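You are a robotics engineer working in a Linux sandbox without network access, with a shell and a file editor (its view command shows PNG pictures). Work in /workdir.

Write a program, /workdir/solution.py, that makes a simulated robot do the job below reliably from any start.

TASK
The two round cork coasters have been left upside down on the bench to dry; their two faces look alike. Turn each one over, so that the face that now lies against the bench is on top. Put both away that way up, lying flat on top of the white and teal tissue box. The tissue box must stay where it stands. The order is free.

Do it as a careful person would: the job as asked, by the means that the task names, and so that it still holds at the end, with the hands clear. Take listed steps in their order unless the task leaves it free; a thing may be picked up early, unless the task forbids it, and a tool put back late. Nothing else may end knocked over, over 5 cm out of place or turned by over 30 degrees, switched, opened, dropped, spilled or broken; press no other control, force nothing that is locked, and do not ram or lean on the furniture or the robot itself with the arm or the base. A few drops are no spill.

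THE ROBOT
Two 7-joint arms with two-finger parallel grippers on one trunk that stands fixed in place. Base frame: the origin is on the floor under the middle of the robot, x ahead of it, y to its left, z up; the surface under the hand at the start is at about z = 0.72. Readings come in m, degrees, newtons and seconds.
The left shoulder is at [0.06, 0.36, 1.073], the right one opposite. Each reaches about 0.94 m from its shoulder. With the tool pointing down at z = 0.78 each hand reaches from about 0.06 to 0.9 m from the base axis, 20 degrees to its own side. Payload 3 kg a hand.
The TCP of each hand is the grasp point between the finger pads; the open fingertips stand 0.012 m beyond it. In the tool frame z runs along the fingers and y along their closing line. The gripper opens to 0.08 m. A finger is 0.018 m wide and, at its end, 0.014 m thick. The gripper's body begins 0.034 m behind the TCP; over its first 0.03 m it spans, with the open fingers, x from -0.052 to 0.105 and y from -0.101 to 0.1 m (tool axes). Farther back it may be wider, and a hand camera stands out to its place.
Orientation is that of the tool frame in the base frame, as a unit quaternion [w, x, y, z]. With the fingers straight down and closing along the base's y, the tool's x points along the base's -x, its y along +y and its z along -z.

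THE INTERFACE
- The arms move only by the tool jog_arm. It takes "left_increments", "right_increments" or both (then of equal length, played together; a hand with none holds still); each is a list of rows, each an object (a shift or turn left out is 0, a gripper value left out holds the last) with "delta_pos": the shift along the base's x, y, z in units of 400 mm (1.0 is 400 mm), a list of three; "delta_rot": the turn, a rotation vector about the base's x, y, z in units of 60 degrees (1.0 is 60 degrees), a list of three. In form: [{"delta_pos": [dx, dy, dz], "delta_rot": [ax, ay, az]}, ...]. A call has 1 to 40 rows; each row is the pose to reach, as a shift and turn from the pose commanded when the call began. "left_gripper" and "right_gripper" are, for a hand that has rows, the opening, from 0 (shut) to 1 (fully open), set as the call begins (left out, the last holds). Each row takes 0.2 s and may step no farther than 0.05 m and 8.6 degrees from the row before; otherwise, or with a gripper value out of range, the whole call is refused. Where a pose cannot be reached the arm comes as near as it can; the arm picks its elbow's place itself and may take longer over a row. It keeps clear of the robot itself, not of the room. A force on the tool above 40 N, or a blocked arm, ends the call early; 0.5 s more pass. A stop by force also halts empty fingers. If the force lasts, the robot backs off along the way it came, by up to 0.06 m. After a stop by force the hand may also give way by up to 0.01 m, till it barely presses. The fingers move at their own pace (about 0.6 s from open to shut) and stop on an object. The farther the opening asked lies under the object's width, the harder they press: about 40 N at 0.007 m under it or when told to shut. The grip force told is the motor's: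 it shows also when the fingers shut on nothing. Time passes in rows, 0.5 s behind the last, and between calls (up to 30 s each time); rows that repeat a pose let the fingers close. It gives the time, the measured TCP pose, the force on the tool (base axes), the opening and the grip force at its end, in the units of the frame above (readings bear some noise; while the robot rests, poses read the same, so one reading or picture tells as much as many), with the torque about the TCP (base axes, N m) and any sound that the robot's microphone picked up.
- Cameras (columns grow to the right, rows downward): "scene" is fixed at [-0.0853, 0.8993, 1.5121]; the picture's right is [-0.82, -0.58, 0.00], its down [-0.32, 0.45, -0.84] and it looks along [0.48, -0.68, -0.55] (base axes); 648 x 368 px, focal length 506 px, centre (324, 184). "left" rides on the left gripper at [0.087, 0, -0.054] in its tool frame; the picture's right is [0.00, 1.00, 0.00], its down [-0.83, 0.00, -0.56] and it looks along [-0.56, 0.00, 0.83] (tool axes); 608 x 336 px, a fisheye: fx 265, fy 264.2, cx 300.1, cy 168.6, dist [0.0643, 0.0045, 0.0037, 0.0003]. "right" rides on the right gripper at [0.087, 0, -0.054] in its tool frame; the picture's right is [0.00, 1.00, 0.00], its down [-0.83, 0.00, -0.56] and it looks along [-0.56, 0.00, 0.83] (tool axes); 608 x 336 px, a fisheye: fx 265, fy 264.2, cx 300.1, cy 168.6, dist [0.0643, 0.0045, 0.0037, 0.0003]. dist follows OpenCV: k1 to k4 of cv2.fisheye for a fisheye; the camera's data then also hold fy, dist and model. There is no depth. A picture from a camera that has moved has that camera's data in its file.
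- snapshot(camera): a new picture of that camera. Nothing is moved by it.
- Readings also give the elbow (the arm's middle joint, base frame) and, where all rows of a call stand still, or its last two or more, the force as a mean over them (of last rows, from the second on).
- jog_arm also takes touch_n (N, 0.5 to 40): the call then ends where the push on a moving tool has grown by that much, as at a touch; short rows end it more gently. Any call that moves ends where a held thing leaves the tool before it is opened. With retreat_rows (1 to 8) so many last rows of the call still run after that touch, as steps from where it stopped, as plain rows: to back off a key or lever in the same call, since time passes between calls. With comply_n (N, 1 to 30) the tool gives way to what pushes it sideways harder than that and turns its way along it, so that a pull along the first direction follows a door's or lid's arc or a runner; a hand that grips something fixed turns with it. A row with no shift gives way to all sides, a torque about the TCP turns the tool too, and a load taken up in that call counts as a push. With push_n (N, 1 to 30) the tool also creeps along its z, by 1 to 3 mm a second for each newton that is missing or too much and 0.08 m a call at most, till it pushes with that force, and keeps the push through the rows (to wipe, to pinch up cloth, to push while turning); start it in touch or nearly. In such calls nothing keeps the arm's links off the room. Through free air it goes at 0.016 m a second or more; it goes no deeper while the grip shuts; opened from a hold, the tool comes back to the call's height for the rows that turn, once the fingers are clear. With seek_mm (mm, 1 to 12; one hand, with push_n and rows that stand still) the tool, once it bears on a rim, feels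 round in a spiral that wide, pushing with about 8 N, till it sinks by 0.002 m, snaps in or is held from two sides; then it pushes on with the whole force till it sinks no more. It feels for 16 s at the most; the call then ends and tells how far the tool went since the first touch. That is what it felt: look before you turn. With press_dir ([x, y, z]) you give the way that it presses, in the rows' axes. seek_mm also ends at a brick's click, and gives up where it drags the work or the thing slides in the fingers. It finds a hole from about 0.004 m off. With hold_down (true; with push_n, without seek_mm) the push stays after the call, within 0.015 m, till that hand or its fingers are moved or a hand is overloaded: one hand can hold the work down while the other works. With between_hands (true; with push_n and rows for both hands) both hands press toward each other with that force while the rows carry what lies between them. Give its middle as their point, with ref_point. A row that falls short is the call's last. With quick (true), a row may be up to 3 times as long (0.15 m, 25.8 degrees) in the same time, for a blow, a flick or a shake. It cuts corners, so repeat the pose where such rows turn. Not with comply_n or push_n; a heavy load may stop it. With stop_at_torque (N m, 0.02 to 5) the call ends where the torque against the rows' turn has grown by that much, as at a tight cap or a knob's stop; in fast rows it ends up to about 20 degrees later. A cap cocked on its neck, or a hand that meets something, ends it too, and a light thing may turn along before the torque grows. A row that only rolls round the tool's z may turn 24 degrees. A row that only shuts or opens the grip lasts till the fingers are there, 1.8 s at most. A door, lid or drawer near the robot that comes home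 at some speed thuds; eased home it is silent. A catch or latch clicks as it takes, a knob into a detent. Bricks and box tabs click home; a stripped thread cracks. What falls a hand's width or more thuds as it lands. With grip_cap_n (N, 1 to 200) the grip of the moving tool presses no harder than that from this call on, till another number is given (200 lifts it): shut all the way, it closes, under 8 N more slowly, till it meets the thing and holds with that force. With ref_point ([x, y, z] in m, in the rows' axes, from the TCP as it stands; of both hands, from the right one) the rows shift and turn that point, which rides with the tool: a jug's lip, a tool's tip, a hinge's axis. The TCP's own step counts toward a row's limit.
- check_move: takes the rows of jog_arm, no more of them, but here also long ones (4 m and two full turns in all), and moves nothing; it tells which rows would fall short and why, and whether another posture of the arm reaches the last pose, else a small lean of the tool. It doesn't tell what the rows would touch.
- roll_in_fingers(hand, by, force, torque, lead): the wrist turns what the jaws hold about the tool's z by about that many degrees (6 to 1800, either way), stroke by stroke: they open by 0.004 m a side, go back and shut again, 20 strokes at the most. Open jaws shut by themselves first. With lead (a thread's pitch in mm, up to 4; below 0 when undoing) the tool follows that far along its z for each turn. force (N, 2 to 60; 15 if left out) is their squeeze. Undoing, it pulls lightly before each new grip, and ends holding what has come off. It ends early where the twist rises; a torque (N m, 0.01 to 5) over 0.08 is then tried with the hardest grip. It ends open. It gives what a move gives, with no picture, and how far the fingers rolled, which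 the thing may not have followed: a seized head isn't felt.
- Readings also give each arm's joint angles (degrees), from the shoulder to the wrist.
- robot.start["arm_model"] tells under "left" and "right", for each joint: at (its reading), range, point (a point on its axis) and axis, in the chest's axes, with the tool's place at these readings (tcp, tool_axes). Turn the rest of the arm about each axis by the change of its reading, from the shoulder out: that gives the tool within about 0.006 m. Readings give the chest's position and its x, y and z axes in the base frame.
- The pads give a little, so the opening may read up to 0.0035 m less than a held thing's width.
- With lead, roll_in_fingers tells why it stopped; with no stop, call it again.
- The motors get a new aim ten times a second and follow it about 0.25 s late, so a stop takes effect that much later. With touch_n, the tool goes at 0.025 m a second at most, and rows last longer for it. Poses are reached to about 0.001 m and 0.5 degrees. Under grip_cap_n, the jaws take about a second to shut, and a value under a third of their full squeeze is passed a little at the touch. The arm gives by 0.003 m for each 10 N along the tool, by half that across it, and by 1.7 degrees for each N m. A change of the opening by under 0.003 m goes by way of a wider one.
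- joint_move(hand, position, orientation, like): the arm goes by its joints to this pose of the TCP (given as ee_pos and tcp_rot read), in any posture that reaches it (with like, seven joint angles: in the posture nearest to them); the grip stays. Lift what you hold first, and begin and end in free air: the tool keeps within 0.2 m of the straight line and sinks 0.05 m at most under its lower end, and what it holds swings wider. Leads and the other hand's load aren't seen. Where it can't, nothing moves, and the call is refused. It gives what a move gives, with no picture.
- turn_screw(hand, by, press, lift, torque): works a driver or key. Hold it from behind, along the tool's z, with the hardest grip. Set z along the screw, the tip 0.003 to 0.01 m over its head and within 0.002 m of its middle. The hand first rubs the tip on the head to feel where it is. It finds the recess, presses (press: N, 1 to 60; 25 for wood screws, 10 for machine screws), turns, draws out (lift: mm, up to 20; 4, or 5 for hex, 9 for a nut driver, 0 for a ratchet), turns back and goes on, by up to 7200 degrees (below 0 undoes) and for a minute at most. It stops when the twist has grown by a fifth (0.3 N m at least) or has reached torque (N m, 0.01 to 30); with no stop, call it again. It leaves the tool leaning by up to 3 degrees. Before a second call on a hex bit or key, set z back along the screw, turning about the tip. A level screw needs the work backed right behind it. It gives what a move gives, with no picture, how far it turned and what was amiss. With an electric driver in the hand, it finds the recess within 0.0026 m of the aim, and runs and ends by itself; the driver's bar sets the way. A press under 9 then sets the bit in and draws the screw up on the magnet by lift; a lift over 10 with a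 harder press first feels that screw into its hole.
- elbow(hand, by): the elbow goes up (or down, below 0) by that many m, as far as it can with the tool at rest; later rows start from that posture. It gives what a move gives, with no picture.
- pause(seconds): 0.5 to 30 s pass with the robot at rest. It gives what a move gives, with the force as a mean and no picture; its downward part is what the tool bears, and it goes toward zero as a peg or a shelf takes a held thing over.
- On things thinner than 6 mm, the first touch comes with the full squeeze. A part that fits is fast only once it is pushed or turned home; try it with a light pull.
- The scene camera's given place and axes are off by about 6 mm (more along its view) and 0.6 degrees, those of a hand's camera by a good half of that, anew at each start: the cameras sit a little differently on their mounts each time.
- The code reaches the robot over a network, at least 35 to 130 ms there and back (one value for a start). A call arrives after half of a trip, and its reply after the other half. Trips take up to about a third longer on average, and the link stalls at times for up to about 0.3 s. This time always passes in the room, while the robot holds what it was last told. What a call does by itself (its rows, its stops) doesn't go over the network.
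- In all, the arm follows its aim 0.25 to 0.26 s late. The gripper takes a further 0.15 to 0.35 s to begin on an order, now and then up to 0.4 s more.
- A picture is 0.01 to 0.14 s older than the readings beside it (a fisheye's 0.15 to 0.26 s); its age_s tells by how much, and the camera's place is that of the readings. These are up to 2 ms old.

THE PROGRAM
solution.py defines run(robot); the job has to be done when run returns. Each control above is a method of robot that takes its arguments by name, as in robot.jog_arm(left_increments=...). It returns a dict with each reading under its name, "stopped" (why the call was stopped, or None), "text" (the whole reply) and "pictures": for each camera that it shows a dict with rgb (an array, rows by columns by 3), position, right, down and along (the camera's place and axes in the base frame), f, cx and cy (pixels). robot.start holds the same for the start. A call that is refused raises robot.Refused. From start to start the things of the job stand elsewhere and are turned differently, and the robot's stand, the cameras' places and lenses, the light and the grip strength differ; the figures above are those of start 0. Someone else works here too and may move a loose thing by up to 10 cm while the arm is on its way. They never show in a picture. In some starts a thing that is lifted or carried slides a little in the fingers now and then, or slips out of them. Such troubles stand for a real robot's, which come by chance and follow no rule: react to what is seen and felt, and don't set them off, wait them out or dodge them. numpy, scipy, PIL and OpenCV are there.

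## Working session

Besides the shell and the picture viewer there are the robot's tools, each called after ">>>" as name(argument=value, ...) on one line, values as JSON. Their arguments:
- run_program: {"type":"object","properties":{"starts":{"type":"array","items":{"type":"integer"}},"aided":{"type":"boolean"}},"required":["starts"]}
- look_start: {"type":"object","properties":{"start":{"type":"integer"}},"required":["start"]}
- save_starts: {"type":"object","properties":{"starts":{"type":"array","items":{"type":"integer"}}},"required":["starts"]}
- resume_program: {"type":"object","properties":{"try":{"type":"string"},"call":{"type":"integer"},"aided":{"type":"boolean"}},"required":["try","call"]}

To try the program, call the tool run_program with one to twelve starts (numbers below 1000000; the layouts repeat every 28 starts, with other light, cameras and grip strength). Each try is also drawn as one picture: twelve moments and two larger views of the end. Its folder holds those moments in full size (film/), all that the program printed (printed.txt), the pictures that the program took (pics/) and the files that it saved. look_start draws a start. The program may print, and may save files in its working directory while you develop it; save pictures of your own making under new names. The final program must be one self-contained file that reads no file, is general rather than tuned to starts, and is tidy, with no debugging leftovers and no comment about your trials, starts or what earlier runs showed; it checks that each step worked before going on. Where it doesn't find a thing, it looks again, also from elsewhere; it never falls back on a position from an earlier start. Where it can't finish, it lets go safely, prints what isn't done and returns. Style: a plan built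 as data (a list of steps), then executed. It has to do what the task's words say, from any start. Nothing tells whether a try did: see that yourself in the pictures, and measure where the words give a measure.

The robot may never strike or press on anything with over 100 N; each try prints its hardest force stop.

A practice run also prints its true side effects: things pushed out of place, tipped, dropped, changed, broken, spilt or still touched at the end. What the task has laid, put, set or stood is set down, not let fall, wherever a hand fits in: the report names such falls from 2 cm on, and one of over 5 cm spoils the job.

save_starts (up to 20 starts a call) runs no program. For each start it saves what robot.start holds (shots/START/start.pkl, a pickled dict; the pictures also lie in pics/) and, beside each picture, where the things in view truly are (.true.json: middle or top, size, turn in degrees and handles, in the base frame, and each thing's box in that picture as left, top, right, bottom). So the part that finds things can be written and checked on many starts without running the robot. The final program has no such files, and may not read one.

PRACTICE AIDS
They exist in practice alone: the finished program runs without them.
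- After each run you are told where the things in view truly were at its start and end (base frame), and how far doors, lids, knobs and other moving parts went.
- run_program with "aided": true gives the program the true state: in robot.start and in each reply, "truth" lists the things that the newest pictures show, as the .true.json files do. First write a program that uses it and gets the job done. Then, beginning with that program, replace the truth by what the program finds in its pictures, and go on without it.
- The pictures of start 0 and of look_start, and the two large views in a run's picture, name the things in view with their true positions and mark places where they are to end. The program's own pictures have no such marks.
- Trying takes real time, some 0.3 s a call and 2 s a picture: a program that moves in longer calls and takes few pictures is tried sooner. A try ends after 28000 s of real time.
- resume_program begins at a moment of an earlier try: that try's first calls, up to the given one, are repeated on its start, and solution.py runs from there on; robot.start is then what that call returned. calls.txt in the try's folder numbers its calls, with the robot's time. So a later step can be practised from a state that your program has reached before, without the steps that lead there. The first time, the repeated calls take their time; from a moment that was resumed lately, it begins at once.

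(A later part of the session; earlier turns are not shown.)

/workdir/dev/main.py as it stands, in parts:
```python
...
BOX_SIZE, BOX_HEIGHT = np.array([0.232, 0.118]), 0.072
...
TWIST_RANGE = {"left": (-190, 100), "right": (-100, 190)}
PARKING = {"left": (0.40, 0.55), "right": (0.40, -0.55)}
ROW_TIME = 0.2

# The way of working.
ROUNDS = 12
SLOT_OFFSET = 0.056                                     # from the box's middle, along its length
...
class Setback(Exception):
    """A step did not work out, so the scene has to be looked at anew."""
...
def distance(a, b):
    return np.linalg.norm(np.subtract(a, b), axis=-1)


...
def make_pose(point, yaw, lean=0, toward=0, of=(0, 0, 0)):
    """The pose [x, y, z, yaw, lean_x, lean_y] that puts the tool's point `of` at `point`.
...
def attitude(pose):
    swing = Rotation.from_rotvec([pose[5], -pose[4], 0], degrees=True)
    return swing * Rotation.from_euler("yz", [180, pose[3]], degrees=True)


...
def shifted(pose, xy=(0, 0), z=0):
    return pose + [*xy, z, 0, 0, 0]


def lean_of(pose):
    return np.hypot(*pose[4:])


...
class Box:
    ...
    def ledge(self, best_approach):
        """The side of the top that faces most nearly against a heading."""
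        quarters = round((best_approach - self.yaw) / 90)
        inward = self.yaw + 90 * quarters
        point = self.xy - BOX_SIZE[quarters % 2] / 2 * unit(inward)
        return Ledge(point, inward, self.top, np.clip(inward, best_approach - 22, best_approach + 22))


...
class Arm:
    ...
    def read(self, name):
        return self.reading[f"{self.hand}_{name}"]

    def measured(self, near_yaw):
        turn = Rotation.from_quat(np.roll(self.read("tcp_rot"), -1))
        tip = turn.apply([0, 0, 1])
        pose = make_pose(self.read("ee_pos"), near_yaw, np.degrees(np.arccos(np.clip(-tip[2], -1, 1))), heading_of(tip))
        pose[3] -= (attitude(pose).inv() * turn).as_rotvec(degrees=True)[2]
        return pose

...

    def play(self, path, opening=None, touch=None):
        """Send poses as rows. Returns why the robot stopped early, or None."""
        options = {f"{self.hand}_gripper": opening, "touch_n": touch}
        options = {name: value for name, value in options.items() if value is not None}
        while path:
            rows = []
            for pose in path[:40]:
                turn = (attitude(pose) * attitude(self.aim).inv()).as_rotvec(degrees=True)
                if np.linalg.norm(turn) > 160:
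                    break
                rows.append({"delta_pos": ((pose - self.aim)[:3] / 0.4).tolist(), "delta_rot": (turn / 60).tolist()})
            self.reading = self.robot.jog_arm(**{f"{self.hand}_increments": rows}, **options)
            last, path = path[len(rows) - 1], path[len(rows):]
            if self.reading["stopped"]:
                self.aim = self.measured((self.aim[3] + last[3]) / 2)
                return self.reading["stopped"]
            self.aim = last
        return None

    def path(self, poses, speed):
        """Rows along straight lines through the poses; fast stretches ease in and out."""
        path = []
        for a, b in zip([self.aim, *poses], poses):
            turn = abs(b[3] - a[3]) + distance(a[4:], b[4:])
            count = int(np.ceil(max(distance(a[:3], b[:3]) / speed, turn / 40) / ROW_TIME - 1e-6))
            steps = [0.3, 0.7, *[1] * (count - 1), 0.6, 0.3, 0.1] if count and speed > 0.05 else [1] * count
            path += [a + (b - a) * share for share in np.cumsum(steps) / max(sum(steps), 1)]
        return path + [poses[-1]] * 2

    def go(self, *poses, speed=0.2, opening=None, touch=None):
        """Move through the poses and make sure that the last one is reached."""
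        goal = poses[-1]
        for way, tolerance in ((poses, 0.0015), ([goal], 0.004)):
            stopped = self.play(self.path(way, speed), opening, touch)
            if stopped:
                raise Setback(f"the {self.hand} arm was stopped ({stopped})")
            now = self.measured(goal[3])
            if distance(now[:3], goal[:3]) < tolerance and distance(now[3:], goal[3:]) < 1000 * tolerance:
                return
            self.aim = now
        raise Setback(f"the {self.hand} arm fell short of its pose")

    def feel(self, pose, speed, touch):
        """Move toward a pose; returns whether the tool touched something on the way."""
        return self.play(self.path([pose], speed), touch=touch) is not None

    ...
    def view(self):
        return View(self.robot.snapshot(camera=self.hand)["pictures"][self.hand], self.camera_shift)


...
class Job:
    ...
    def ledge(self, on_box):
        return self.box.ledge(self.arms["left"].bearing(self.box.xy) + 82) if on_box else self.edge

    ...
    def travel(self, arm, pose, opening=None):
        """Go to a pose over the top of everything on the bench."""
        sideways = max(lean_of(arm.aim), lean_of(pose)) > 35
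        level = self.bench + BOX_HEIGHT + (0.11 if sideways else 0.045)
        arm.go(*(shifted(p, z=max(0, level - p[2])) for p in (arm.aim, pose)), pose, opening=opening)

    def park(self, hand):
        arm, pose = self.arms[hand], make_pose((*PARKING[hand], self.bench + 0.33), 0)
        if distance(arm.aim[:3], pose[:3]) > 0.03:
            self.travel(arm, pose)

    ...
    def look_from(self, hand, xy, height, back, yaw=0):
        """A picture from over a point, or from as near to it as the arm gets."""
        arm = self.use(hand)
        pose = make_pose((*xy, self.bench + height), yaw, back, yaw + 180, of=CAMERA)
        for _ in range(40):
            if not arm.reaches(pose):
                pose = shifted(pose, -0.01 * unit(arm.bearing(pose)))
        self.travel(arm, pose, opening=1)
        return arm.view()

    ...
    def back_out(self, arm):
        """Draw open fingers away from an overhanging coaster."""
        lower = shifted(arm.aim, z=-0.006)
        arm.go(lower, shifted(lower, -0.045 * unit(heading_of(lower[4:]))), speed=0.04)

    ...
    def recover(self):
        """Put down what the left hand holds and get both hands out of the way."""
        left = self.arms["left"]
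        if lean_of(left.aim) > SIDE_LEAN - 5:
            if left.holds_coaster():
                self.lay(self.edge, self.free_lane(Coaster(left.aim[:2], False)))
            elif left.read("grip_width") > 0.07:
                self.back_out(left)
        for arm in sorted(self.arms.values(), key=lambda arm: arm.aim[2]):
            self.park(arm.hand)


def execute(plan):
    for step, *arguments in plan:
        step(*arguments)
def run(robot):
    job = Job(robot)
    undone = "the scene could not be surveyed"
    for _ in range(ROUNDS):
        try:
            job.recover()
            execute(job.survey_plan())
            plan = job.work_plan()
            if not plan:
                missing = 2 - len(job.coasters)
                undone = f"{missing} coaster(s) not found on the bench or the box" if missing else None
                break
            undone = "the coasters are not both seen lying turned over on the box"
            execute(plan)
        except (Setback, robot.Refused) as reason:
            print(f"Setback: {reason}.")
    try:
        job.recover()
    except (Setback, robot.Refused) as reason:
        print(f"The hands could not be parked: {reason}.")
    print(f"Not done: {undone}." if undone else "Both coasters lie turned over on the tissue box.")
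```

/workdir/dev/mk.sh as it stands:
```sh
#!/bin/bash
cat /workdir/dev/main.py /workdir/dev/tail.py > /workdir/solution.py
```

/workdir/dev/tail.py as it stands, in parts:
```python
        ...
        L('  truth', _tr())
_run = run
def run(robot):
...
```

```bash
cd /workdir/runs; cut -c1-220 $(ls -d * | tail -1)/log.txt | grep -v '   jog.*\] $' | head -150
```

```text
[  3    9.1] STEP find_bench_edge []
[  6   15.2]    find_edge (Ledge(point=array([ 0.376 , -0.1506]), inward=np.float64(0.5), z=0.72, approach=np.float64(0.5)), []) cpu 0.4
[  6   15.2]   truth [([0.587, -0.009, 0.723], 180), ([0.582, -0.13, 0.723], 180)]
[  6   15.2] STEP feel_bench []
[  7   15.2]    find_discs ['[ 0.5801 -0.1257] sc 1.005 sh 1.00 err [-1.9  4.3]', '[ 0.5853 -0.0025] sc 1.003 sh 1.00 err [-1.7  6.5]'] cpu 0.2
[ 11   29.0]    jog right 40 [0.4765, -0.2988, 0.7324] w 0.0004 F [0.1, 0.6, -0.5] q [8, 28, 0, 148, -2, 4, 10] !!["stopped in row 21 (right hand): the force on the tool changed by as much as was asked; the commanded pos
[ 12   31.0]   truth [([0.587, -0.009, 0.723], 180), ([0.582, -0.13, 0.723], 180)]
[ 12   31.0] STEP find_box []
[ 20   47.1]    fit_box ('[0.5196 0.2889] sc 0.989 sh 1.00 err [1.6 1.9]', np.float64(96.7), -83.0) cpu 0.2
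[ 26   61.2]    fit_box ('[0.5211 0.2856] sc 0.988 sh 1.00 err [ 3.1 -1.4]', np.float64(96.6), -83.0) cpu 0.2
[ 26   61.2]    fit_box ('[0.5194 0.2891] sc 0.988 sh 0.99 err [1.4 2.1]', np.float64(96.6), -83.0) cpu 0.2
[ 26   61.2]   CAL left [-2.6599 -0.2837 -3.6741] bench 0.7204
[ 26   61.2]    fit_box ('[0.5185 0.2865] sc 1.000 sh 1.00 err [ 0.5 -0.5]', np.float64(96.6), -83.0) cpu 0.2
[ 26   61.2]   truth [([0.587, -0.009, 0.723], 180), ([0.582, -0.13, 0.723], 180)]
[ 26   61.2] STEP find_coasters []
[ 26   61.2]    find_discs [] cpu 0.0
[ 30   71.5]    find_discs ['[ 0.5791 -0.126 ] sc 1.002 sh 1.00 err [-2.9  4. ]', '[ 0.5841 -0.0034] sc 1.003 sh 1.00 err [-2.9  5.6]'] cpu 0.1
[ 30   71.5]   truth [([0.587, -0.009, 0.723], 180), ([0.582, -0.13, 0.723], 180)]
[ 30   71.5] STEP check_faces []
[ 36   85.1]   CAL right [-3.7061  0.6015  1.9826] bench 0.7204
[ 39   89.7]    find_discs ['[ 0.5809 -0.131 ] sc 0.986 sh 1.00 err [-1.1 -1. ]', '[ 0.5859 -0.0088] sc 1.000 sh 1.00 err [-1.1  0.2]'] cpu 0.1
[ 41   92.4]    find_discs ['[ 0.5809 -0.1302] sc 1.001 sh 1.00 err [-1.1 -0.2]', '[ 0.5862 -0.007 ] sc 0.997 sh 1.00 err [-0.8  2. ]'] cpu 0.1
[ 41   92.4]   truth [([0.587, -0.009, 0.723], 180), ([0.582, -0.13, 0.723], 180)]
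[ 41   92.4] STEP sight [Coaster(xy=array([ 0.5809, -0.1302]), on_box=False, turned=False)]
[ 44   96.5]    find_discs ['[ 0.5809 -0.1299] sc 0.999 sh 1.00 err [-1.1  0.1]', '[ 0.5862 -0.0067] sc 0.996 sh 1.00 err [-0.8  2.3]'] cpu 0.1
[ 44   96.5]   truth [([0.587, -0.009, 0.723], 180), ([0.582, -0.13, 0.723], 180)]
[ 44   96.5] STEP bring_near_ledge [Coaster(xy=array([ 0.5809, -0.1299]), on_box=False, turned=False)]
[ 44   96.5]   PUSH right 0.6 [ 0.5809 -0.1299] -> [ 0.4858 -0.129 ] [-0.5046  0.      0.    ]
[ 47  102.2]    confirm [ 0.581  -0.1302] sc 1.006 sh 0.66 err [-1.  -0.2] vs [ 0.5809 -0.1299]
[ 50  106.3]    confirm [ 0.5817 -0.1304] sc 1.011 sh 0.68 err [-0.3 -0.4] vs [ 0.5809 -0.1299]
[ 54  117.0]    find_discs ['[ 0.4853 -0.1287] sc 0.999 sh 1.00 err [-0.7  0.3]', '[ 0.5878 -0.0071] sc 0.994 sh 0.79 err [0.8 1.9]'] cpu 0.1
[ 56  120.3]    find_edge (Ledge(point=array([ 0.3798, -0.1297]), inward=np.float64(0.0), z=np.float64(0.7204), approach=np.float64(0.0)), [0.378]) cpu 0.1
[ 56  120.3]   truth [([0.587, -0.009, 0.723], 180), ([0.486, -0.129, 0.723], 180)]
[ 56  120.3] STEP bring_over_ledge [Coaster(xy=array([ 0.4853, -0.1287]), on_box=False, turned=False)]
[ 56  120.3]   PUSH right 0.6 [ 0.4853 -0.1287] -> [ 0.3958 -0.1287] [0. 0. 0.]
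[ 58  125.8]    confirm [ 0.4853 -0.129 ] sc 1.005 sh 0.66 err [-0.7 -0. ] vs [ 0.4853 -0.1287]
[ 60  128.8]    confirm [ 0.4857 -0.129 ] sc 1.012 sh 0.68 err [-0.3 -0. ] vs [ 0.4853 -0.1287]
[ 65  140.3]    find_discs ['[ 0.3943 -0.127 ] sc 1.000 sh 1.00 err [-0.7 -0. ]'] cpu 0.1
[ 65  140.3]   truth [([0.587, -0.009, 0.723], 180), ([0.395, -0.127, 0.723], 180)]
[ 65  140.3] STEP pinch [Coaster(xy=array([ 0.3943, -0.127 ]), on_box=False, turned=False)]
[ 67  149.5]    jog left 26 [0.3752, 0.3011, 0.9984] w 0.0801 F [0.7, -0.6, 0.6] q [-42, -99, 69, 174, 84, 80, -134] !!['left hand out of reach, approached as far as the arm can: row 18 (row 18: joint 2, 4 at its end (1 
[ 68  150.5]    jog left 30 [0.376, 0.2861, 0.9949] w 0.0801 F [-0.9, -0.4, -0.8] q [-38, -99, 72, 174, 86, 77, -136] !!['left hand out of reach, approached as far as the arm can: row 2 (row 2: joint 2, 4 at its end (1 i
[ 69  151.4]    jog left 27 [0.3762, 0.2764, 0.992] w 0.0801 F [-0.1, 0.0, 0.4] q [-35, -99, 74, 174, 86, 76, -137] !!['left hand out of reach, approached as far as the arm can: row 2 (row 2: joint 2, 4 at its end (1 is 
[ 70  153.2] SETBACK Setback('the left arm fell short of its pose') [([0.587, -0.009, 0.723], 180), ([0.395, -0.127, 0.723], 180)]
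[ 71  158.7] STEP find_box []
[ 74  164.0]    fit_box ('[0.5185 0.2863] sc 1.000 sh 1.00 err [ 0.5 -0.7]', np.float64(96.7), -83.0) cpu 0.2
[ 74  164.0]   truth [([0.587, -0.009, 0.723], 180), ([0.395, -0.127, 0.723], 180)]
[ 74  164.0] STEP find_coasters []
[ 74  164.0]    find_discs [] cpu 0.0
[ 79  175.8]    find_discs ['[ 0.5853 -0.0076] sc 0.998 sh 1.00 err [-1.7  1.4]'] cpu 0.1
[ 82  180.3]    find_discs ['[ 0.3935 -0.1263] sc 0.995 sh 1.00 err [-1.5  0.7]', '[ 0.5861 -0.0078] sc 0.995 sh 1.00 err [-0.9  1.2]'] cpu 0.2
[ 82  180.3]   truth [([0.587, -0.009, 0.723], 180), ([0.395, -0.127, 0.723], 180)]
[ 82  180.3] STEP check_faces []
[ 84  183.3]    find_discs ['[ 0.5862 -0.0087] sc 1.001 sh 1.00 err [-0.8  0.3]'] cpu 0.1
[ 84  183.3]    likeness 0.99 cpu 0.9
[ 84  183.3]    likeness 0.99 cpu 0.9
[ 87  190.1]    find_discs ['[ 0.3942 -0.1269] sc 1.000 sh 1.00 err [-0.8  0.1]'] cpu 0.1
[ 87  190.1]    likeness 0.98 cpu 1.1
[ 87  190.1]    likeness 0.98 cpu 1.1
[ 87  190.1]   truth [([0.587, -0.009, 0.723], 180), ([0.395, -0.127, 0.723], 180)]
[ 87  190.1] STEP sight [Coaster(xy=array([ 0.3942, -0.1269]), on_box=False, turned=np.False_)]
[ 89  194.3]    find_discs ['[ 0.3942 -0.127 ] sc 1.000 sh 1.00 err [-0.8  0. ]'] cpu 0.1
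[ 89  194.3]   truth [([0.587, -0.009, 0.723], 180), ([0.395, -0.127, 0.723], 180)]
[ 89  194.3] STEP bring_near_ledge [Coaster(xy=array([ 0.3942, -0.127 ]), on_box=False, turned=np.False_)]
[ 91  197.6]    find_edge (Ledge(point=array([ 0.3798, -0.127 ]), inward=np.float64(0.0), z=np.float64(0.7204), approach=np.float64(0.0)), [0.378]) cpu 0.1
[ 91  197.6]   truth [([0.587, -0.009, 0.723], 180), ([0.395, -0.127, 0.723], 180)]
[ 91  197.6] STEP bring_over_ledge [Coaster(xy=array([ 0.3942, -0.127 ]), on_box=False, turned=np.False_)]
[ 91  197.6]   truth [([0.587, -0.009, 0.723], 180), ([0.395, -0.127, 0.723], 180)]
[ 91  197.6] STEP pinch [Coaster(xy=array([ 0.3942, -0.127 ]), on_box=False, turned=np.False_)]
[ 94  209.0]    jog left 26 [0.3756, 0.3013, 0.9982] w 0.0801 F [0.1, 0.4, -1.1] q [-43, -99, 69, 174, 84, 81, -135] !!['left hand out of reach, approached as far as the arm can: row 18 (row 18: joint 2, 4 at its end (1 
[ 95  209.9]    jog left 30 [0.3765, 0.2866, 0.9952] w 0.0801 F [-0.7, -0.6, 0.6] q [-38, -99, 72, 174, 85, 77, -136] !!['left hand out of reach, approached as far as the arm can: row 2 (row 2: joint 2, 4 at its end (1 i
[ 96  211.1]    jog left 27 [0.3768, 0.2716, 0.9895] w 0.0801 F [-0.3, 0.2, 0.2] q [-35, -99, 75, 174, 88, 75, -139] !!['left hand out of reach, approached as far as the arm can: row 3 (row 3: joint 2, 4 at its end (1 is
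[ 97  212.8] SETBACK Setback('the left arm fell short of its pose') [([0.587, -0.009, 0.723], 180), ([0.395, -0.127, 0.723], 180)]
[ 99  220.3] STEP find_box []
[102  225.6]    fit_box ('[0.5184 0.2864] sc 1.000 sh 1.00 err [ 0.4 -0.6]', np.float64(96.6), -83.0) cpu 0.2
[102  225.6]   truth [([0.587, -0.009, 0.723], 180), ([0.395, -0.127, 0.723], 180)]
[102  225.6] STEP find_coasters []
[102  225.6]    find_discs [] cpu 0.0
[106  235.4]    find_discs ['[ 0.5849 -0.0079] sc 0.997 sh 1.00 err [-2.1  1.1]'] cpu 0.1
[109  239.9]    find_discs ['[ 0.3933 -0.1266] sc 0.997 sh 1.00 err [-1.7  0.4]', '[ 0.5859 -0.0079] sc 0.995 sh 1.00 err [-1.1  1.1]'] cpu 0.2
[109  239.9]   truth [([0.587, -0.009, 0.723], 180), ([0.395, -0.127, 0.723], 180)]
[109  239.9] STEP check_faces []
[111  242.9]    find_discs ['[ 0.5861 -0.0088] sc 1.000 sh 1.00 err [-0.9  0.2]'] cpu 0.1
[111  242.9]    likeness 0.99 cpu 1.1
[111  242.9]    likeness 0.99 cpu 1.1
[113  248.2]    find_discs ['[ 0.3942 -0.1271] sc 0.999 sh 1.00 err [-0.8 -0.1]'] cpu 0.1
[113  248.2]    likeness 0.99 cpu 1.1
[113  248.2]    likeness 0.99 cpu 1.1
[113  248.2]   truth [([0.587, -0.009, 0.723], 180), ([0.395, -0.127, 0.723], 180)]
[113  248.2] STEP sight [Coaster(xy=array([ 0.3942, -0.1271]), on_box=False, turned=np.False_)]
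[115  252.5]    find_discs ['[ 0.394  -0.1269] sc 1.000 sh 1.00 err [-1.   0.1]'] cpu 0.1
[115  252.5]   truth [([0.587, -0.009, 0.723], 180), ([0.395, -0.127, 0.723], 180)]
[115  252.5] STEP bring_near_ledge [Coaster(xy=array([ 0.394 , -0.1269]), on_box=False, turned=np.False_)]
[117  255.7]    find_edge (Ledge(point=array([ 0.3788, -0.1269]), inward=np.float64(0.0), z=np.float64(0.7204), approach=np.float64(0.0)), [0.378]) cpu 0.0
[117  255.7]   truth [([0.587, -0.009, 0.723], 180), ([0.395, -0.127, 0.723], 180)]
[117  255.7] STEP bring_over_ledge [Coaster(xy=array([ 0.394 , -0.1269]), on_box=False, turned=np.False_)]
[117  255.7]   truth [([0.587, -0.009, 0.723], 180), ([0.395, -0.127, 0.723], 180)]
[117  255.7] STEP pinch [Coaster(xy=array([ 0.394 , -0.1269]), on_box=False, turned=np.False_)]
[119  265.1]    jog left 26 [0.3768, 0.2955, 0.998] w 0.0801 F [0.2, 0.0, 0.0] q [-41, -98, 70, 174, 85, 79, -137] !!['left hand out of reach, approached as far as the arm can: row 18 (row 18: joint 2, 4 at its end (1 is
[121  273.8]    jog left 16 [0.3393, -0.0384, 0.8361] w 0.0801 F [0.0, 0.8, -0.3] q [-22, -91, 117, 142, 26, 21, -145] !!["left hand out of reach, approached as far as the arm can: row 5 (row 5: the arm would meet the ro
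[121  273.8] SETBACK Setback('the left arm fell short of its pose') [([0.587, -0.009, 0.723], 180), ([0.395, -0.127, 0.723], 180)]
[123  281.4]    jog left 33 [0.3355, 0.1637, 0.9548] w 0.0801 F [0.6, -0.5, 0.2] q [-1, -94, 103, 174, 89, 47, -136] !!['left hand out of reach, approached as far as the arm can: row 22 (row 22: joint 4 at its end (1 is 
[124  282.1]    jog left 17 [0.336, 0.1666, 0.9547] w 0.0801 F [-0.4, 0.1, -0.1] q [0, -99, 104, 174, 90, 51, -135] !!['left hand out of reach, approached as far as the arm can: row 1 (row 1: joint 2, 4 at its end (1 is 
[125  283.1]    jog left 31 [0.3389, 0.1699, 0.9566] w 0.0801 F [-0.4, -0.1, -0.6] q [-2, -97, 102, 174, 90, 51, -136] !!['left hand out of reach, approached as far as the arm can: row 2 (row 2: joint 2, 4 at its end (1 
[126  284.0]    jog left 30 [0.3413, 0.1728, 0.957] w 0.0801 F [0.0, -0.2, 0.1] q [-3, -99, 102, 174, 91, 52, -135] !!['left hand out of reach, approached as far as the arm can: row 2 (row 2: joint 2, 4 at its end (1 is 
[127  284.8]    jog left 30 [0.3423, 0.1737, 0.9575] w 0.0801 F [0.0, 0.1, -0.4] q [-3, -99, 102, 174, 91, 53, -135] !!['left hand out of reach, approached as far as the arm can: row 1 (row 1: joint 2, 4 at its end (1 is
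[128  285.7]    jog left 30 [0.345, 0.178, 0.9579] w 0.0801 F [0.5, 0.4, 0.2] q [-5, -93, 99, 174, 89, 48, -134] !!['left hand out of reach, approached as far as the arm can: row 2 (row 2: joint 4 at its end (1 is at the
[129  286.4]    jog left 30 [0.3468, 0.179, 0.958] w 0.0801 F [0.1, 0.2, 0.6] q [-6, -96, 100, 174, 90, 51, -134] !!['left hand out of reach, approached as far as the arm can: row 1 (row 1: joint 4 at its end (1 is at th
[130  287.4]    jog left 29 [0.3477, 0.1821, 0.9589] w 0.0801 F [0.5, -0.3, -0.3] q [-7, -94, 98, 174, 89, 50, -134] !!['left hand out of reach, approached as far as the arm can: row 2 (row 2: joint 4 at its end (1 is at
[131  288.4]    jog left 29 [0.3503, 0.1859, 0.9599] w 0.0801 F [0.2, -1.3, 0.0] q [-8, -93, 97, 174, 89, 49, -133] !!['left hand out of reach, approached as far as the arm can: row 2 (row 2: joint 4 at its end (1 is at 
[132  289.3]    jog left 29 [0.3527, 0.1885, 0.9618] w 0.0801 F [0.3, -0.1, -0.3] q [-9, -92, 96, 174, 89, 49, -133] !!['left hand out of reach, approached as far as the arm can: row 2 (row 2: joint 4 at its end (1 is at
[133  290.0]    jog left 28 [0.3539, 0.1908, 0.9618] w 0.0801 F [-0.3, -0.2, -0.7] q [-9, -95, 97, 174, 90, 52, -133] !!['left hand out of reach, approached as far as the arm can: row 1 (row 1: joint 4 at its end (1 is a
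[134  291.0]    jog left 28 [0.356, 0.1935, 0.9631] w 0.0801 F [-0.4, 0.2, 0.6] q [-10, -92, 95, 174, 89, 50, -132] !!['left hand out of reach, approached as far as the arm can: row 2 (row 2: joint 4 at its end (1 is at 
[135  291.9]    jog left 28 [0.3573, 0.1968, 0.9652] w 0.0801 F [0.5, 0.1, -0.6] q [-11, -93, 94, 174, 88, 52, -132] !!['left hand out of reach, approached as far as the arm can: row 2 (row 2: joint 4 at its end (1 is at
[136  292.9]    jog left 28 [0.3597, 0.2006, 0.9667] w 0.0801 F [-0.3, -0.7, 0.5] q [-12, -94, 93, 174, 89, 53, -132] !!['left hand out of reach, approached as far as the arm can: row 2 (row 2: joint 4 at its end (1 is a
[137  293.8]    jog left 28 [0.3617, 0.205, 0.9677] w 0.0801 F [0.0, 0.1, 0.6] q [-14, -97, 93, 174, 90, 56, -131] !!['left hand out of reach, approached as far as the arm can: row 2 (row 2: joint 2, 4 at its end (1 is a
[138  294.8]    jog left 27 [0.3638, 0.2097, 0.9684] w 0.0801 F [-0.6, 0.3, -0.5] q [-15, -96, 92, 174, 90, 57, -131] !!['left hand out of reach, approached as far as the arm can: row 2 (row 2: joint 2, 4 at its end (1 i
[139  295.7]    jog left 27 [0.3658, 0.2137, 0.9695] w 0.0801 F [-0.6, -0.4, -1.6] q [-16, -97, 91, 174, 90, 58, -130] !!['left hand out of reach, approached as far as the arm can: row 2 (row 2: joint 2, 4 at its end (1 
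[140  296.7]    jog left 26 [0.3674, 0.2184, 0.9715] w 0.0801 F [-1.0, 0.1, 0.1] q [-17, -97, 90, 174, 90, 59, -130] !!['left hand out of reach, approached as far as the arm can: row 2 (row 2: joint 2, 4 at its end (1 is
[141  297.6]    jog left 26 [0.3702, 0.2257, 0.9745] w 0.0801 F [0.3, -0.2, 0.6] q [-19, -99, 89, 174, 89, 62, -128] !!['left hand out of reach, approached as far as the arm can: row 2 (row 2: joint 2, 4 at its end (1 is
[142  298.8]    jog left 26 [0.3758, 0.2469, 0.9801] w 0.0801 F [0.0, 0.0, 0.6] q [-24, -99, 84, 174, 89, 65, -126] !!['left hand out of reach, approached as far as the arm can: row 3 (row 3: joint 2, 4 at its end (1 is 
```

```bash
cd /workdir/runs; grep '   jog' 010_start0/log.txt | head -50 | cut -c1-150;  grep -m1 'stopped in row' 010_start0/log.txt; grep -m1 'out of reach' 010_start0/log.txt;  grep -m1 'would meet' 010_start0/log.txt
```

```text
[  1    3.4]    jog left 14 [0.4004, 0.5504, 1.0499] w 0.0801 F [0.2, -0.6, 0.4] q [-11, -28, -17, 149, -9, 58, -22] 
[  2    7.1]    jog right 16 [0.3999, -0.5504, 1.0522] w 0.0799 F [-0.1, 0.4, 0.2] q [-10, -28, -18, 148, -10, 59, -21] 
[  3    9.1]    jog right 7 [0.4006, -0.5496, 1.0485] w 0.0799 F [-0.3, 0.6, 0.4] q [-10, -28, -18, 149, -10, 58, -21] 
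[  4   13.2]    jog right 18 [0.5775, -0.1499, 0.9871] w 0.0799 F [-0.2, 0.6, 0.3] q [13, 24, 7, 96, 7, 88, 18] 
[  5   15.2]    jog right 7 [0.5789, -0.1502, 0.9891] w 0.0799 F [0.1, -0.3, 0.3] q [12, 24, 7, 96, 7, 89, 18] 
[  8   20.1]    jog right 18 [0.4788, -0.2988, 0.7675] w 0.0004 F [-0.1, 0.0, -0.8] q [8, 21, 0, 149, -2, 10, 10] 
[  9   22.0]    jog right 7 [0.4775, -0.2985, 0.7667] w 0.0004 F [-0.2, 0.4, 1.5] q [7, 21, 1, 150, -1, 9, 9] 
[ 10   24.3]    jog right 9 [0.4759, -0.2988, 0.7477] w 0.0004 F [0.2, -0.5, 0.6] q [7, 24, 1, 149, -1, 6, 10] 
[ 11   29.0]    jog right 40 [0.4765, -0.2988, 0.7324] w 0.0004 F [0.1, 0.6, -0.5] q [8, 28, 0, 148, -2, 4, 10] !!["stopped in row 21 (right hand): th
[ 12   31.0]    jog right 7 [0.4767, -0.2987, 0.7618] w 0.0004 F [-0.3, 0.2, 0.0] q [7, 22, 1, 150, -1, 8, 9] 
[ 13   35.7]    jog right 21 [0.3991, -0.5494, 1.0492] w 0.0004 F [0.2, -0.7, 0.6] q [-12, -28, -17, 149, -9, 59, -22] 
[ 14   37.6]    jog right 7 [0.4013, -0.5509, 1.0521] w 0.0004 F [-1.6, -0.5, 0.4] q [-12, -28, -17, 148, -9, 58, -22] 
[ 15   41.0]    jog left 14 [0.583, 0.3203, 1.0343] w 0.0801 F [-0.4, 0.1, 0.7] q [4, 14, 0, 103, 2, 89, 3] 
[ 16   42.9]    jog left 7 [0.5856, 0.3198, 1.0327] w 0.0801 F [0.4, -0.1, 0.2] q [4, 14, 0, 102, 1, 89, 3] 
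[ 18   45.1]    jog left 8 [0.5786, 0.2831, 1.0082] w 0.0801 F [0.2, -0.3, -0.5] q [6, 14, 2, 107, 2, 83, 7] 
[ 19   47.1]    jog left 7 [0.5765, 0.2829, 1.0072] w 0.0801 F [-0.4, 0.2, -0.1] q [6, 14, 2, 108, 3, 82, 7] 
[ 21   52.3]    jog left 22 [0.5189, 0.2312, 1.0047] w 0.0801 F [0.6, -0.4, -0.2] q [12, -2, 10, 131, -24, 63, -54] 
[ 22   54.2]    jog left 7 [0.5196, 0.2319, 1.0082] w 0.0801 F [0.4, -0.5, 0.7] q [12, -2, 10, 131, -24, 64, -54] 
[ 24   59.2]    jog left 22 [0.578, 0.2885, 1.0091] w 0.0801 F [0.1, 0.1, 0.4] q [5, 14, 2, 107, 3, 83, 6] 
[ 25   61.2]    jog left 7 [0.5774, 0.2899, 1.0079] w 0.0801 F [-0.1, 0.6, -0.1] q [5, 14, 2, 107, 2, 83, 6] 
[ 27   65.2]    jog left 14 [0.4002, 0.5515, 1.0504] w 0.0801 F [0.6, -0.4, -0.9] q [-11, -28, -17, 149, -10, 58, -22] 
[ 28   67.2]    jog left 7 [0.4007, 0.5489, 1.0513] w 0.0801 F [-0.4, 0.7, -0.3] q [-11, -28, -17, 148, -9, 59, -21] 
[ 29   71.5]    jog right 19 [0.6201, -0.1006, 0.9862] w 0.0799 F [0.3, -0.5, 1.1] q [14, 25, 11, 95, 2, 74, 23] 
[ 31   76.4]    jog right 21 [0.5804, -0.0936, 0.8419] w 0.0799 F [-0.1, -0.9, 0.3] q [16, 31, 16, 110, -32, 54, -38] 
[ 32   78.4]    jog right 7 [0.5787, -0.0926, 0.8387] w 0.0799 F [0.8, 0.2, -0.5] q [17, 32, 16, 110, -32, 55, -37] 
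[ 34   83.2]    jog right 21 [0.612, -0.1253, 0.8382] w 0.0799 F [0.6, -0.5, 0.6] q [13, 37, 9, 99, 2, 63, 20] 
[ 35   85.1]    jog right 7 [0.6121, -0.1262, 0.8409] w 0.0799 F [-0.2, -0.2, 0.1] q [13, 37, 9, 99, 2, 63, 20] 
[ 37   87.8]    jog right 10 [0.616, -0.0029, 0.8404] w 0.0799 F [0.0, -0.2, -0.4] q [21, 47, 11, 82, 2, 69, 29] 
[ 38   89.7]    jog right 7 [0.6188, -0.0047, 0.8396] w 0.0799 F [0.1, 0.4, 0.9] q [22, 47, 11, 82, 2, 70, 30] 
[ 40   92.4]    jog right 10 [0.6135, -0.1258, 0.84] w 0.0799 F [-0.9, -0.2, -0.3] q [13, 37, 9, 99, 2, 64, 20] 
[ 42   94.6]    jog right 7 [0.6162, -0.1302, 0.8396] w 0.0799 F [-0.4, 0.0, -0.7] q [13, 37, 9, 98, 2, 64, 20] 
[ 43   96.5]    jog right 7 [0.6146, -0.1316, 0.8411] w 0.0799 F [0.0, 0.9, -0.3] q [13, 36, 9, 99, 2, 63, 20] 
[ 45  100.2]    jog right 15 [0.6423, -0.1315, 0.766] w 0.0481 F [0.4, -0.6, 0.2] q [17, 41, 4, 108, -5, 31, 26] 
[ 46  102.2]    jog right 7 [0.6443, -0.1301, 0.7631] w 0.0481 F [0.3, 0.2, -1.0] q [17, 41, 4, 108, -5, 31, 26] 
[ 48  105.2]    jog right 12 [0.6437, -0.1309, 0.7328] w 0.0481 F [-0.6, 0.7, 0.4] q [18, 45, 4, 106, -6, 29, 26] 
[ 49  106.3]    jog right 3 [0.6431, -0.1302, 0.7349] w 0.0481 F [-0.7, 0.4, -0.3] q [17, 45, 4, 106, -5, 29, 25] 
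[ 51  111.8]    jog right 24 [0.5382, -0.1297, 0.7357] w 0.0481 F [-0.4, -0.6, -0.3] q [21, 35, 4, 127, -6, 18, 30] 
[ 52  113.3]    jog right 5 [0.5435, -0.1285, 0.7476] w 0.0481 F [0.4, -0.2, -0.2] q [21, 34, 4, 127, -5, 19, 30] 
[ 53  117.0]    jog right 16 [0.519, -0.1283, 0.8405] w 0.08 F [-0.5, 0.1, -0.8] q [15, 24, 10, 120, 5, 54, 21] 
[ 55  120.3]    jog right 13 [0.4715, -0.1288, 0.8348] w 0.08 F [-0.6, 0.2, 0.6] q [15, 22, 11, 126, 8, 56, 20] 
[ 57  125.8]    jog right 21 [0.5483, -0.1283, 0.7641] w 0.0479 F [0.1, -0.1, -1.1] q [21, 32, 4, 127, -6, 22, 30] 
[ 59  128.8]    jog right 12 [0.5468, -0.1275, 0.7347] w 0.0479 F [-0.8, -0.4, -0.8] q [21, 36, 4, 126, -6, 19, 30] 
[ 61  133.9]    jog right 22 [0.4478, -0.1278, 0.7358] w 0.0479 F [-0.1, 0.9, 0.2] q [27, 29, 2, 142, -6, 9, 36] 
[ 62  135.0]    jog right 3 [0.4484, -0.1286, 0.7346] w 0.0479 F [0.2, -0.3, -0.3] q [27, 29, 2, 142, -7, 9, 36] 
[ 63  136.6]    jog right 5 [0.4528, -0.1289, 0.7474] w 0.0479 F [-0.2, -0.6, -0.3] q [26, 27, 3, 142, -6, 11, 35] 
[ 64  140.3]    jog right 16 [0.4292, -0.129, 0.8394] w 0.0799 F [0.1, -0.3, -0.4] q [19, 14, 10, 137, 10, 46, 21] 
[ 66  144.6]    jog right 18 [0.4005, -0.5502, 1.0503] w 0.0799 F [-0.5, -0.1, -0.1] q [-11, -28, -18, 148, -9, 59, -22] 
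[ 67  149.5]    jog left 26 [0.3752, 0.3011, 0.9984] w 0.0801 F [0.7, -0.6, 0.6] q [-42, -99, 69, 174, 84, 80, -134] !!['left hand out of reach, appro
[ 68  150.5]    jog left 30 [0.376, 0.2861, 0.9949] w 0.0801 F [-0.9, -0.4, -0.8] q [-38, -99, 72, 174, 86, 77, -136] !!['left hand out of reach, appr
[ 69  151.4]    jog left 27 [0.3762, 0.2764, 0.992] w 0.0801 F [-0.1, 0.0, 0.4] q [-35, -99, 74, 174, 86, 76, -137] !!['left hand out of reach, approa
[ 11   29.0]    jog right 40 [0.4765, -0.2988, 0.7324] w 0.0004 F [0.1, 0.6, -0.5] q [8, 28, 0, 148, -2, 4, 10] !!["stopped in row 21 (right hand): the force on the tool changed by as much as was asked; the commanded pose now lies on the row's line, as far along as the tool got"]
[ 67  149.5]    jog left 26 [0.3752, 0.3011, 0.9984] w 0.0801 F [0.7, -0.6, 0.6] q [-42, -99, 69, 174, 84, 80, -134] !!['left hand out of reach, approached as far as the arm can: row 18 (row 18: joint 2, 4 at its end (1 is at the shoulder); short by 0.016 m and 6.0 degrees)']
[121  273.8]    jog left 16 [0.3393, -0.0384, 0.8361] w 0.0801 F [0.0, 0.8, -0.3] q [-22, -91, 117, 142, 26, 21, -145] !!["left hand out of reach, approached as far as the arm can: row 5 (row 5: the arm would meet the robot's body; short by 0.006 m and 2.0 degrees)"]
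```

```bash
cd /workdir/dev && python3 - <<'E'
s=open('main.py').read()
a=s.index('    def play(self, path'); b=s.index('    def path(self, poses')
s=s[:a]+'''    def play(self, path, opening=None, touch=None):
        """Send poses as rows. Returns why the robot stopped early, or None."""
        options = {f"{self.hand}_gripper": opening, "touch_n": touch}
        options = {name: value for name, value in options.items() if value is not None}
        while path:
            rows = []
            for pose in path[:40]:
                turn = (attitude(pose) * attitude(self.aim).inv()).as_rotvec(degrees=True)
                if np.linalg.norm(turn) > 160:
                    break
                rows.append({"delta_pos": ((pose - self.aim)[:3] / 0.4).tolist(), "delta_rot": (turn / 60).tolist()})
            self.reading = self.robot.jog_arm(**{f"{self.hand}_increments": rows}, **options)
            last, path = path[len(rows) - 1], path[len(rows):]
            stopped = self.reading["stopped"] or ("out of reach" if "out of reach" in self.reading["text"] else None)
            self.aim = self.measured((self.aim[3] + last[3]) / 2) if stopped else last
            if stopped:
                return stopped
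        return None

'''+s[b:]
a=s.index('    def go(self, *poses'); b=s.index('    def feel(self, pose')
s=s[:a]+'''    def go(self, *poses, speed=0.2, opening=None, touch=None):
        """Move through the poses and make sure that the last one is reached."""
        goal = poses[-1]
        for way, tolerance in ((poses, 0.005 if speed > 0.05 else 0.002), ([goal], 0.006)):
            stopped = self.play(self.path(way, speed), opening, touch)
            if stopped:
                raise Setback(f"the {self.hand} arm was stopped ({stopped})")
            now = self.measured(goal[3])
            if distance(now[:3], goal[:3]) < tolerance and distance(now[3:], goal[3:]) < 3:
                return
            self.aim = now
        raise Setback(f"the {self.hand} arm fell short of its pose")

'''+s[b:]
s=s.replace('''        sideways = max(lean_of(arm.aim), lean_of(pose)) > 35
        level = self.bench + BOX_HEIGHT + (0.11 if sideways else 0.045)
        arm.go(*(shifted(p, z=max(0, level - p[2])) for p in (arm.aim, pose)), pose, opening=opening)
''','''        sideways = [lean_of(p) > 35 for p in (arm.aim, pose)]
        level = self.bench + BOX_HEIGHT + (0.11 if any(sideways) else 0.045)
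        up, over = (shifted(p, z=max(0, level - p[2])) for p in (arm.aim, pose))
        if sideways[0] != sideways[1] and abs(up[1] - over[1]) > 0.25:
            arm.go(up, make_pose((*CROSSING, self.bench + 0.24), -60), over, pose, opening=opening)
        else:
            arm.go(up, over, pose, opening=opening)
''')
s=s.replace('''PARKING = {"left": (0.40, 0.55), "right": (0.40, -0.55)}
''','''PARKING = {"left": (0.50, 0.48), "right": (0.48, -0.52)}
CROSSING = (0.50, 0.10)                                 # keeps the leaning left wrist off its shoulder
''')
s=s.replace('''        self.travel(arm, pose, opening=1)
        return arm.view()''','''        if distance(arm.aim[:3], pose[:3]) > 0.008 or distance(arm.aim[3:], pose[3:]) > 3:
            self.travel(arm, pose, opening=1)
        return arm.view()''')
s=s.replace('''    for _ in range(ROUNDS):
        try:
            job.recover()
''','''    for round_number in range(ROUNDS):
        try:
            job.recover()
''').replace('for round_number in range(ROUNDS)','for _ in range(ROUNDS)')
s=s.replace('''        """Put down what the left hand holds and get both hands out of the way."""''','''        """Put down what the left hand holds, or draw it away from a ledge."""''')
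s=s.replace('''                self.back_out(left)
        for arm in sorted(self.arms.values(), key=lambda arm: arm.aim[2]):
            self.park(arm.hand)
''','''                self.back_out(left)

    def finish(self):
        self.recover()
        for hand in self.arms:
            self.park(hand)
''')
s=s.replace('''    try:
        job.recover()
    except''','''    try:
        job.finish()
    except''')
open('main.py','w').write(s)
E
cat > log.sh <<'E'
#!/bin/bash
# usage: log.sh dir [width]
cut -c1-${2:-200} /workdir/runs/$1/log.txt | grep -v '   jog.*\] $' | sed 's/np.float64//g; s/array//g; s/Coaster//g; s/np.False_/F/g; s/np.True_/T/g; s/ cpu 0\..//'
E
chmod +x log.sh; sed -i 's/^ROUNDS = 12/ROUNDS = 12/' main.py; sed -i 's/^_run = run/ROUNDS = 5\n_run = run/' tail.py; ./mk.sh
```

```text
(no output)
```

>>> run_program(starts=[0,11], aided=true)

```text
start 0: the program ran to its end; ended at 336 s after 139 calls; force stops 0; side effects: none; picture: runs/011_start0/film.png
truly, at the start (base frame, m): coaster middle [0.587, -0.009, 0.723], turned -90.0 degrees; tissue box middle [0.518, 0.287, 0.756], turned -83.0 degrees; coaster middle [0.582, -0.13, 0.723], turned -90.0 degrees; room key middle [0.765, -0.25, 0.721], turned -90.0 degrees; left bench drawer middle [0.594, 0.198, 0.593], slid to 0.0 (shut 0.0, open 0.36); coiled ivory cable small plug middle [0.843, -0.035, 0.732], turned -177.0 degrees; front left coiled white cable wide plug middle [0.851, 0.05, 0.735], turned 25.0 degrees; right bench drawer middle [0.594, -0.399, 0.593], slid to 0.0 (shut 0.0, open 0.36)
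truly, at the end (base frame, m): coaster middle [0.526, 0.231, 0.795], turned -176.0 degrees; tissue box middle [0.518, 0.287, 0.756], turned -83.0 degrees; coaster middle [0.512, 0.343, 0.795], turned -175.0 degrees
truly, parts that move: left bench drawer slides from 0 (shut) to 360 (open) mm: 0 at the start, 0 to 0 on the way, 0 at the end; right bench drawer slides from 0 (shut) to 360 (open) mm: 0 at the start, 0 to 0 on the way, 0 at the end; organiser box lid turns from 0 (shut) to 200 (open) degrees: 188.4 at the start, 188.4 to 188.4 on the way, 188.4 at the end
Both coasters lie turned over on the tissue box.
time 336.4 calls 139

start 11: the program ran to its end; ended at 435 s after 163 calls; force stops 0; side effects: none; picture: runs/011_start11/film.png
truly, at the start (base frame, m): coaster middle [0.637, -0.009, 0.723], turned -90.0 degrees; tissue box middle [0.518, 0.188, 0.756], turned -97.0 degrees; coaster middle [0.632, -0.13, 0.723], turned -90.0 degrees; left bench drawer middle [0.644, 0.198, 0.593], slid to 0.0 (shut 0.0, open 0.36); room key middle [0.815, -0.25, 0.721], turned -90.0 degrees; right bench drawer middle [0.644, -0.399, 0.593], slid to 0.0 (shut 0.0, open 0.36); front left coiled white cable wide plug middle [0.901, 0.05, 0.735], turned 25.0 degrees
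truly, at the end (base frame, m): coaster middle [0.512, 0.133, 0.795], turned 137.0 degrees; tissue box middle [0.518, 0.188, 0.756], turned -97.0 degrees; coaster middle [0.526, 0.245, 0.795], turned 171.0 degrees
truly, parts that move: left bench drawer slides from 0 (shut) to 360 (open) mm: 0 at the start, 0 to 0 on the way, 0 at the end; right bench drawer slides from 0 (shut) to 360 (open) mm: 0 at the start, 0 to 0 on the way, 0 at the end
Setback: the left arm was stopped (stopped in row 22 (left hand): the held thing left the tool; the commanded pose is now the measured one).
Both coasters lie turned over on the tissue box.
time 434.6 calls 163
```

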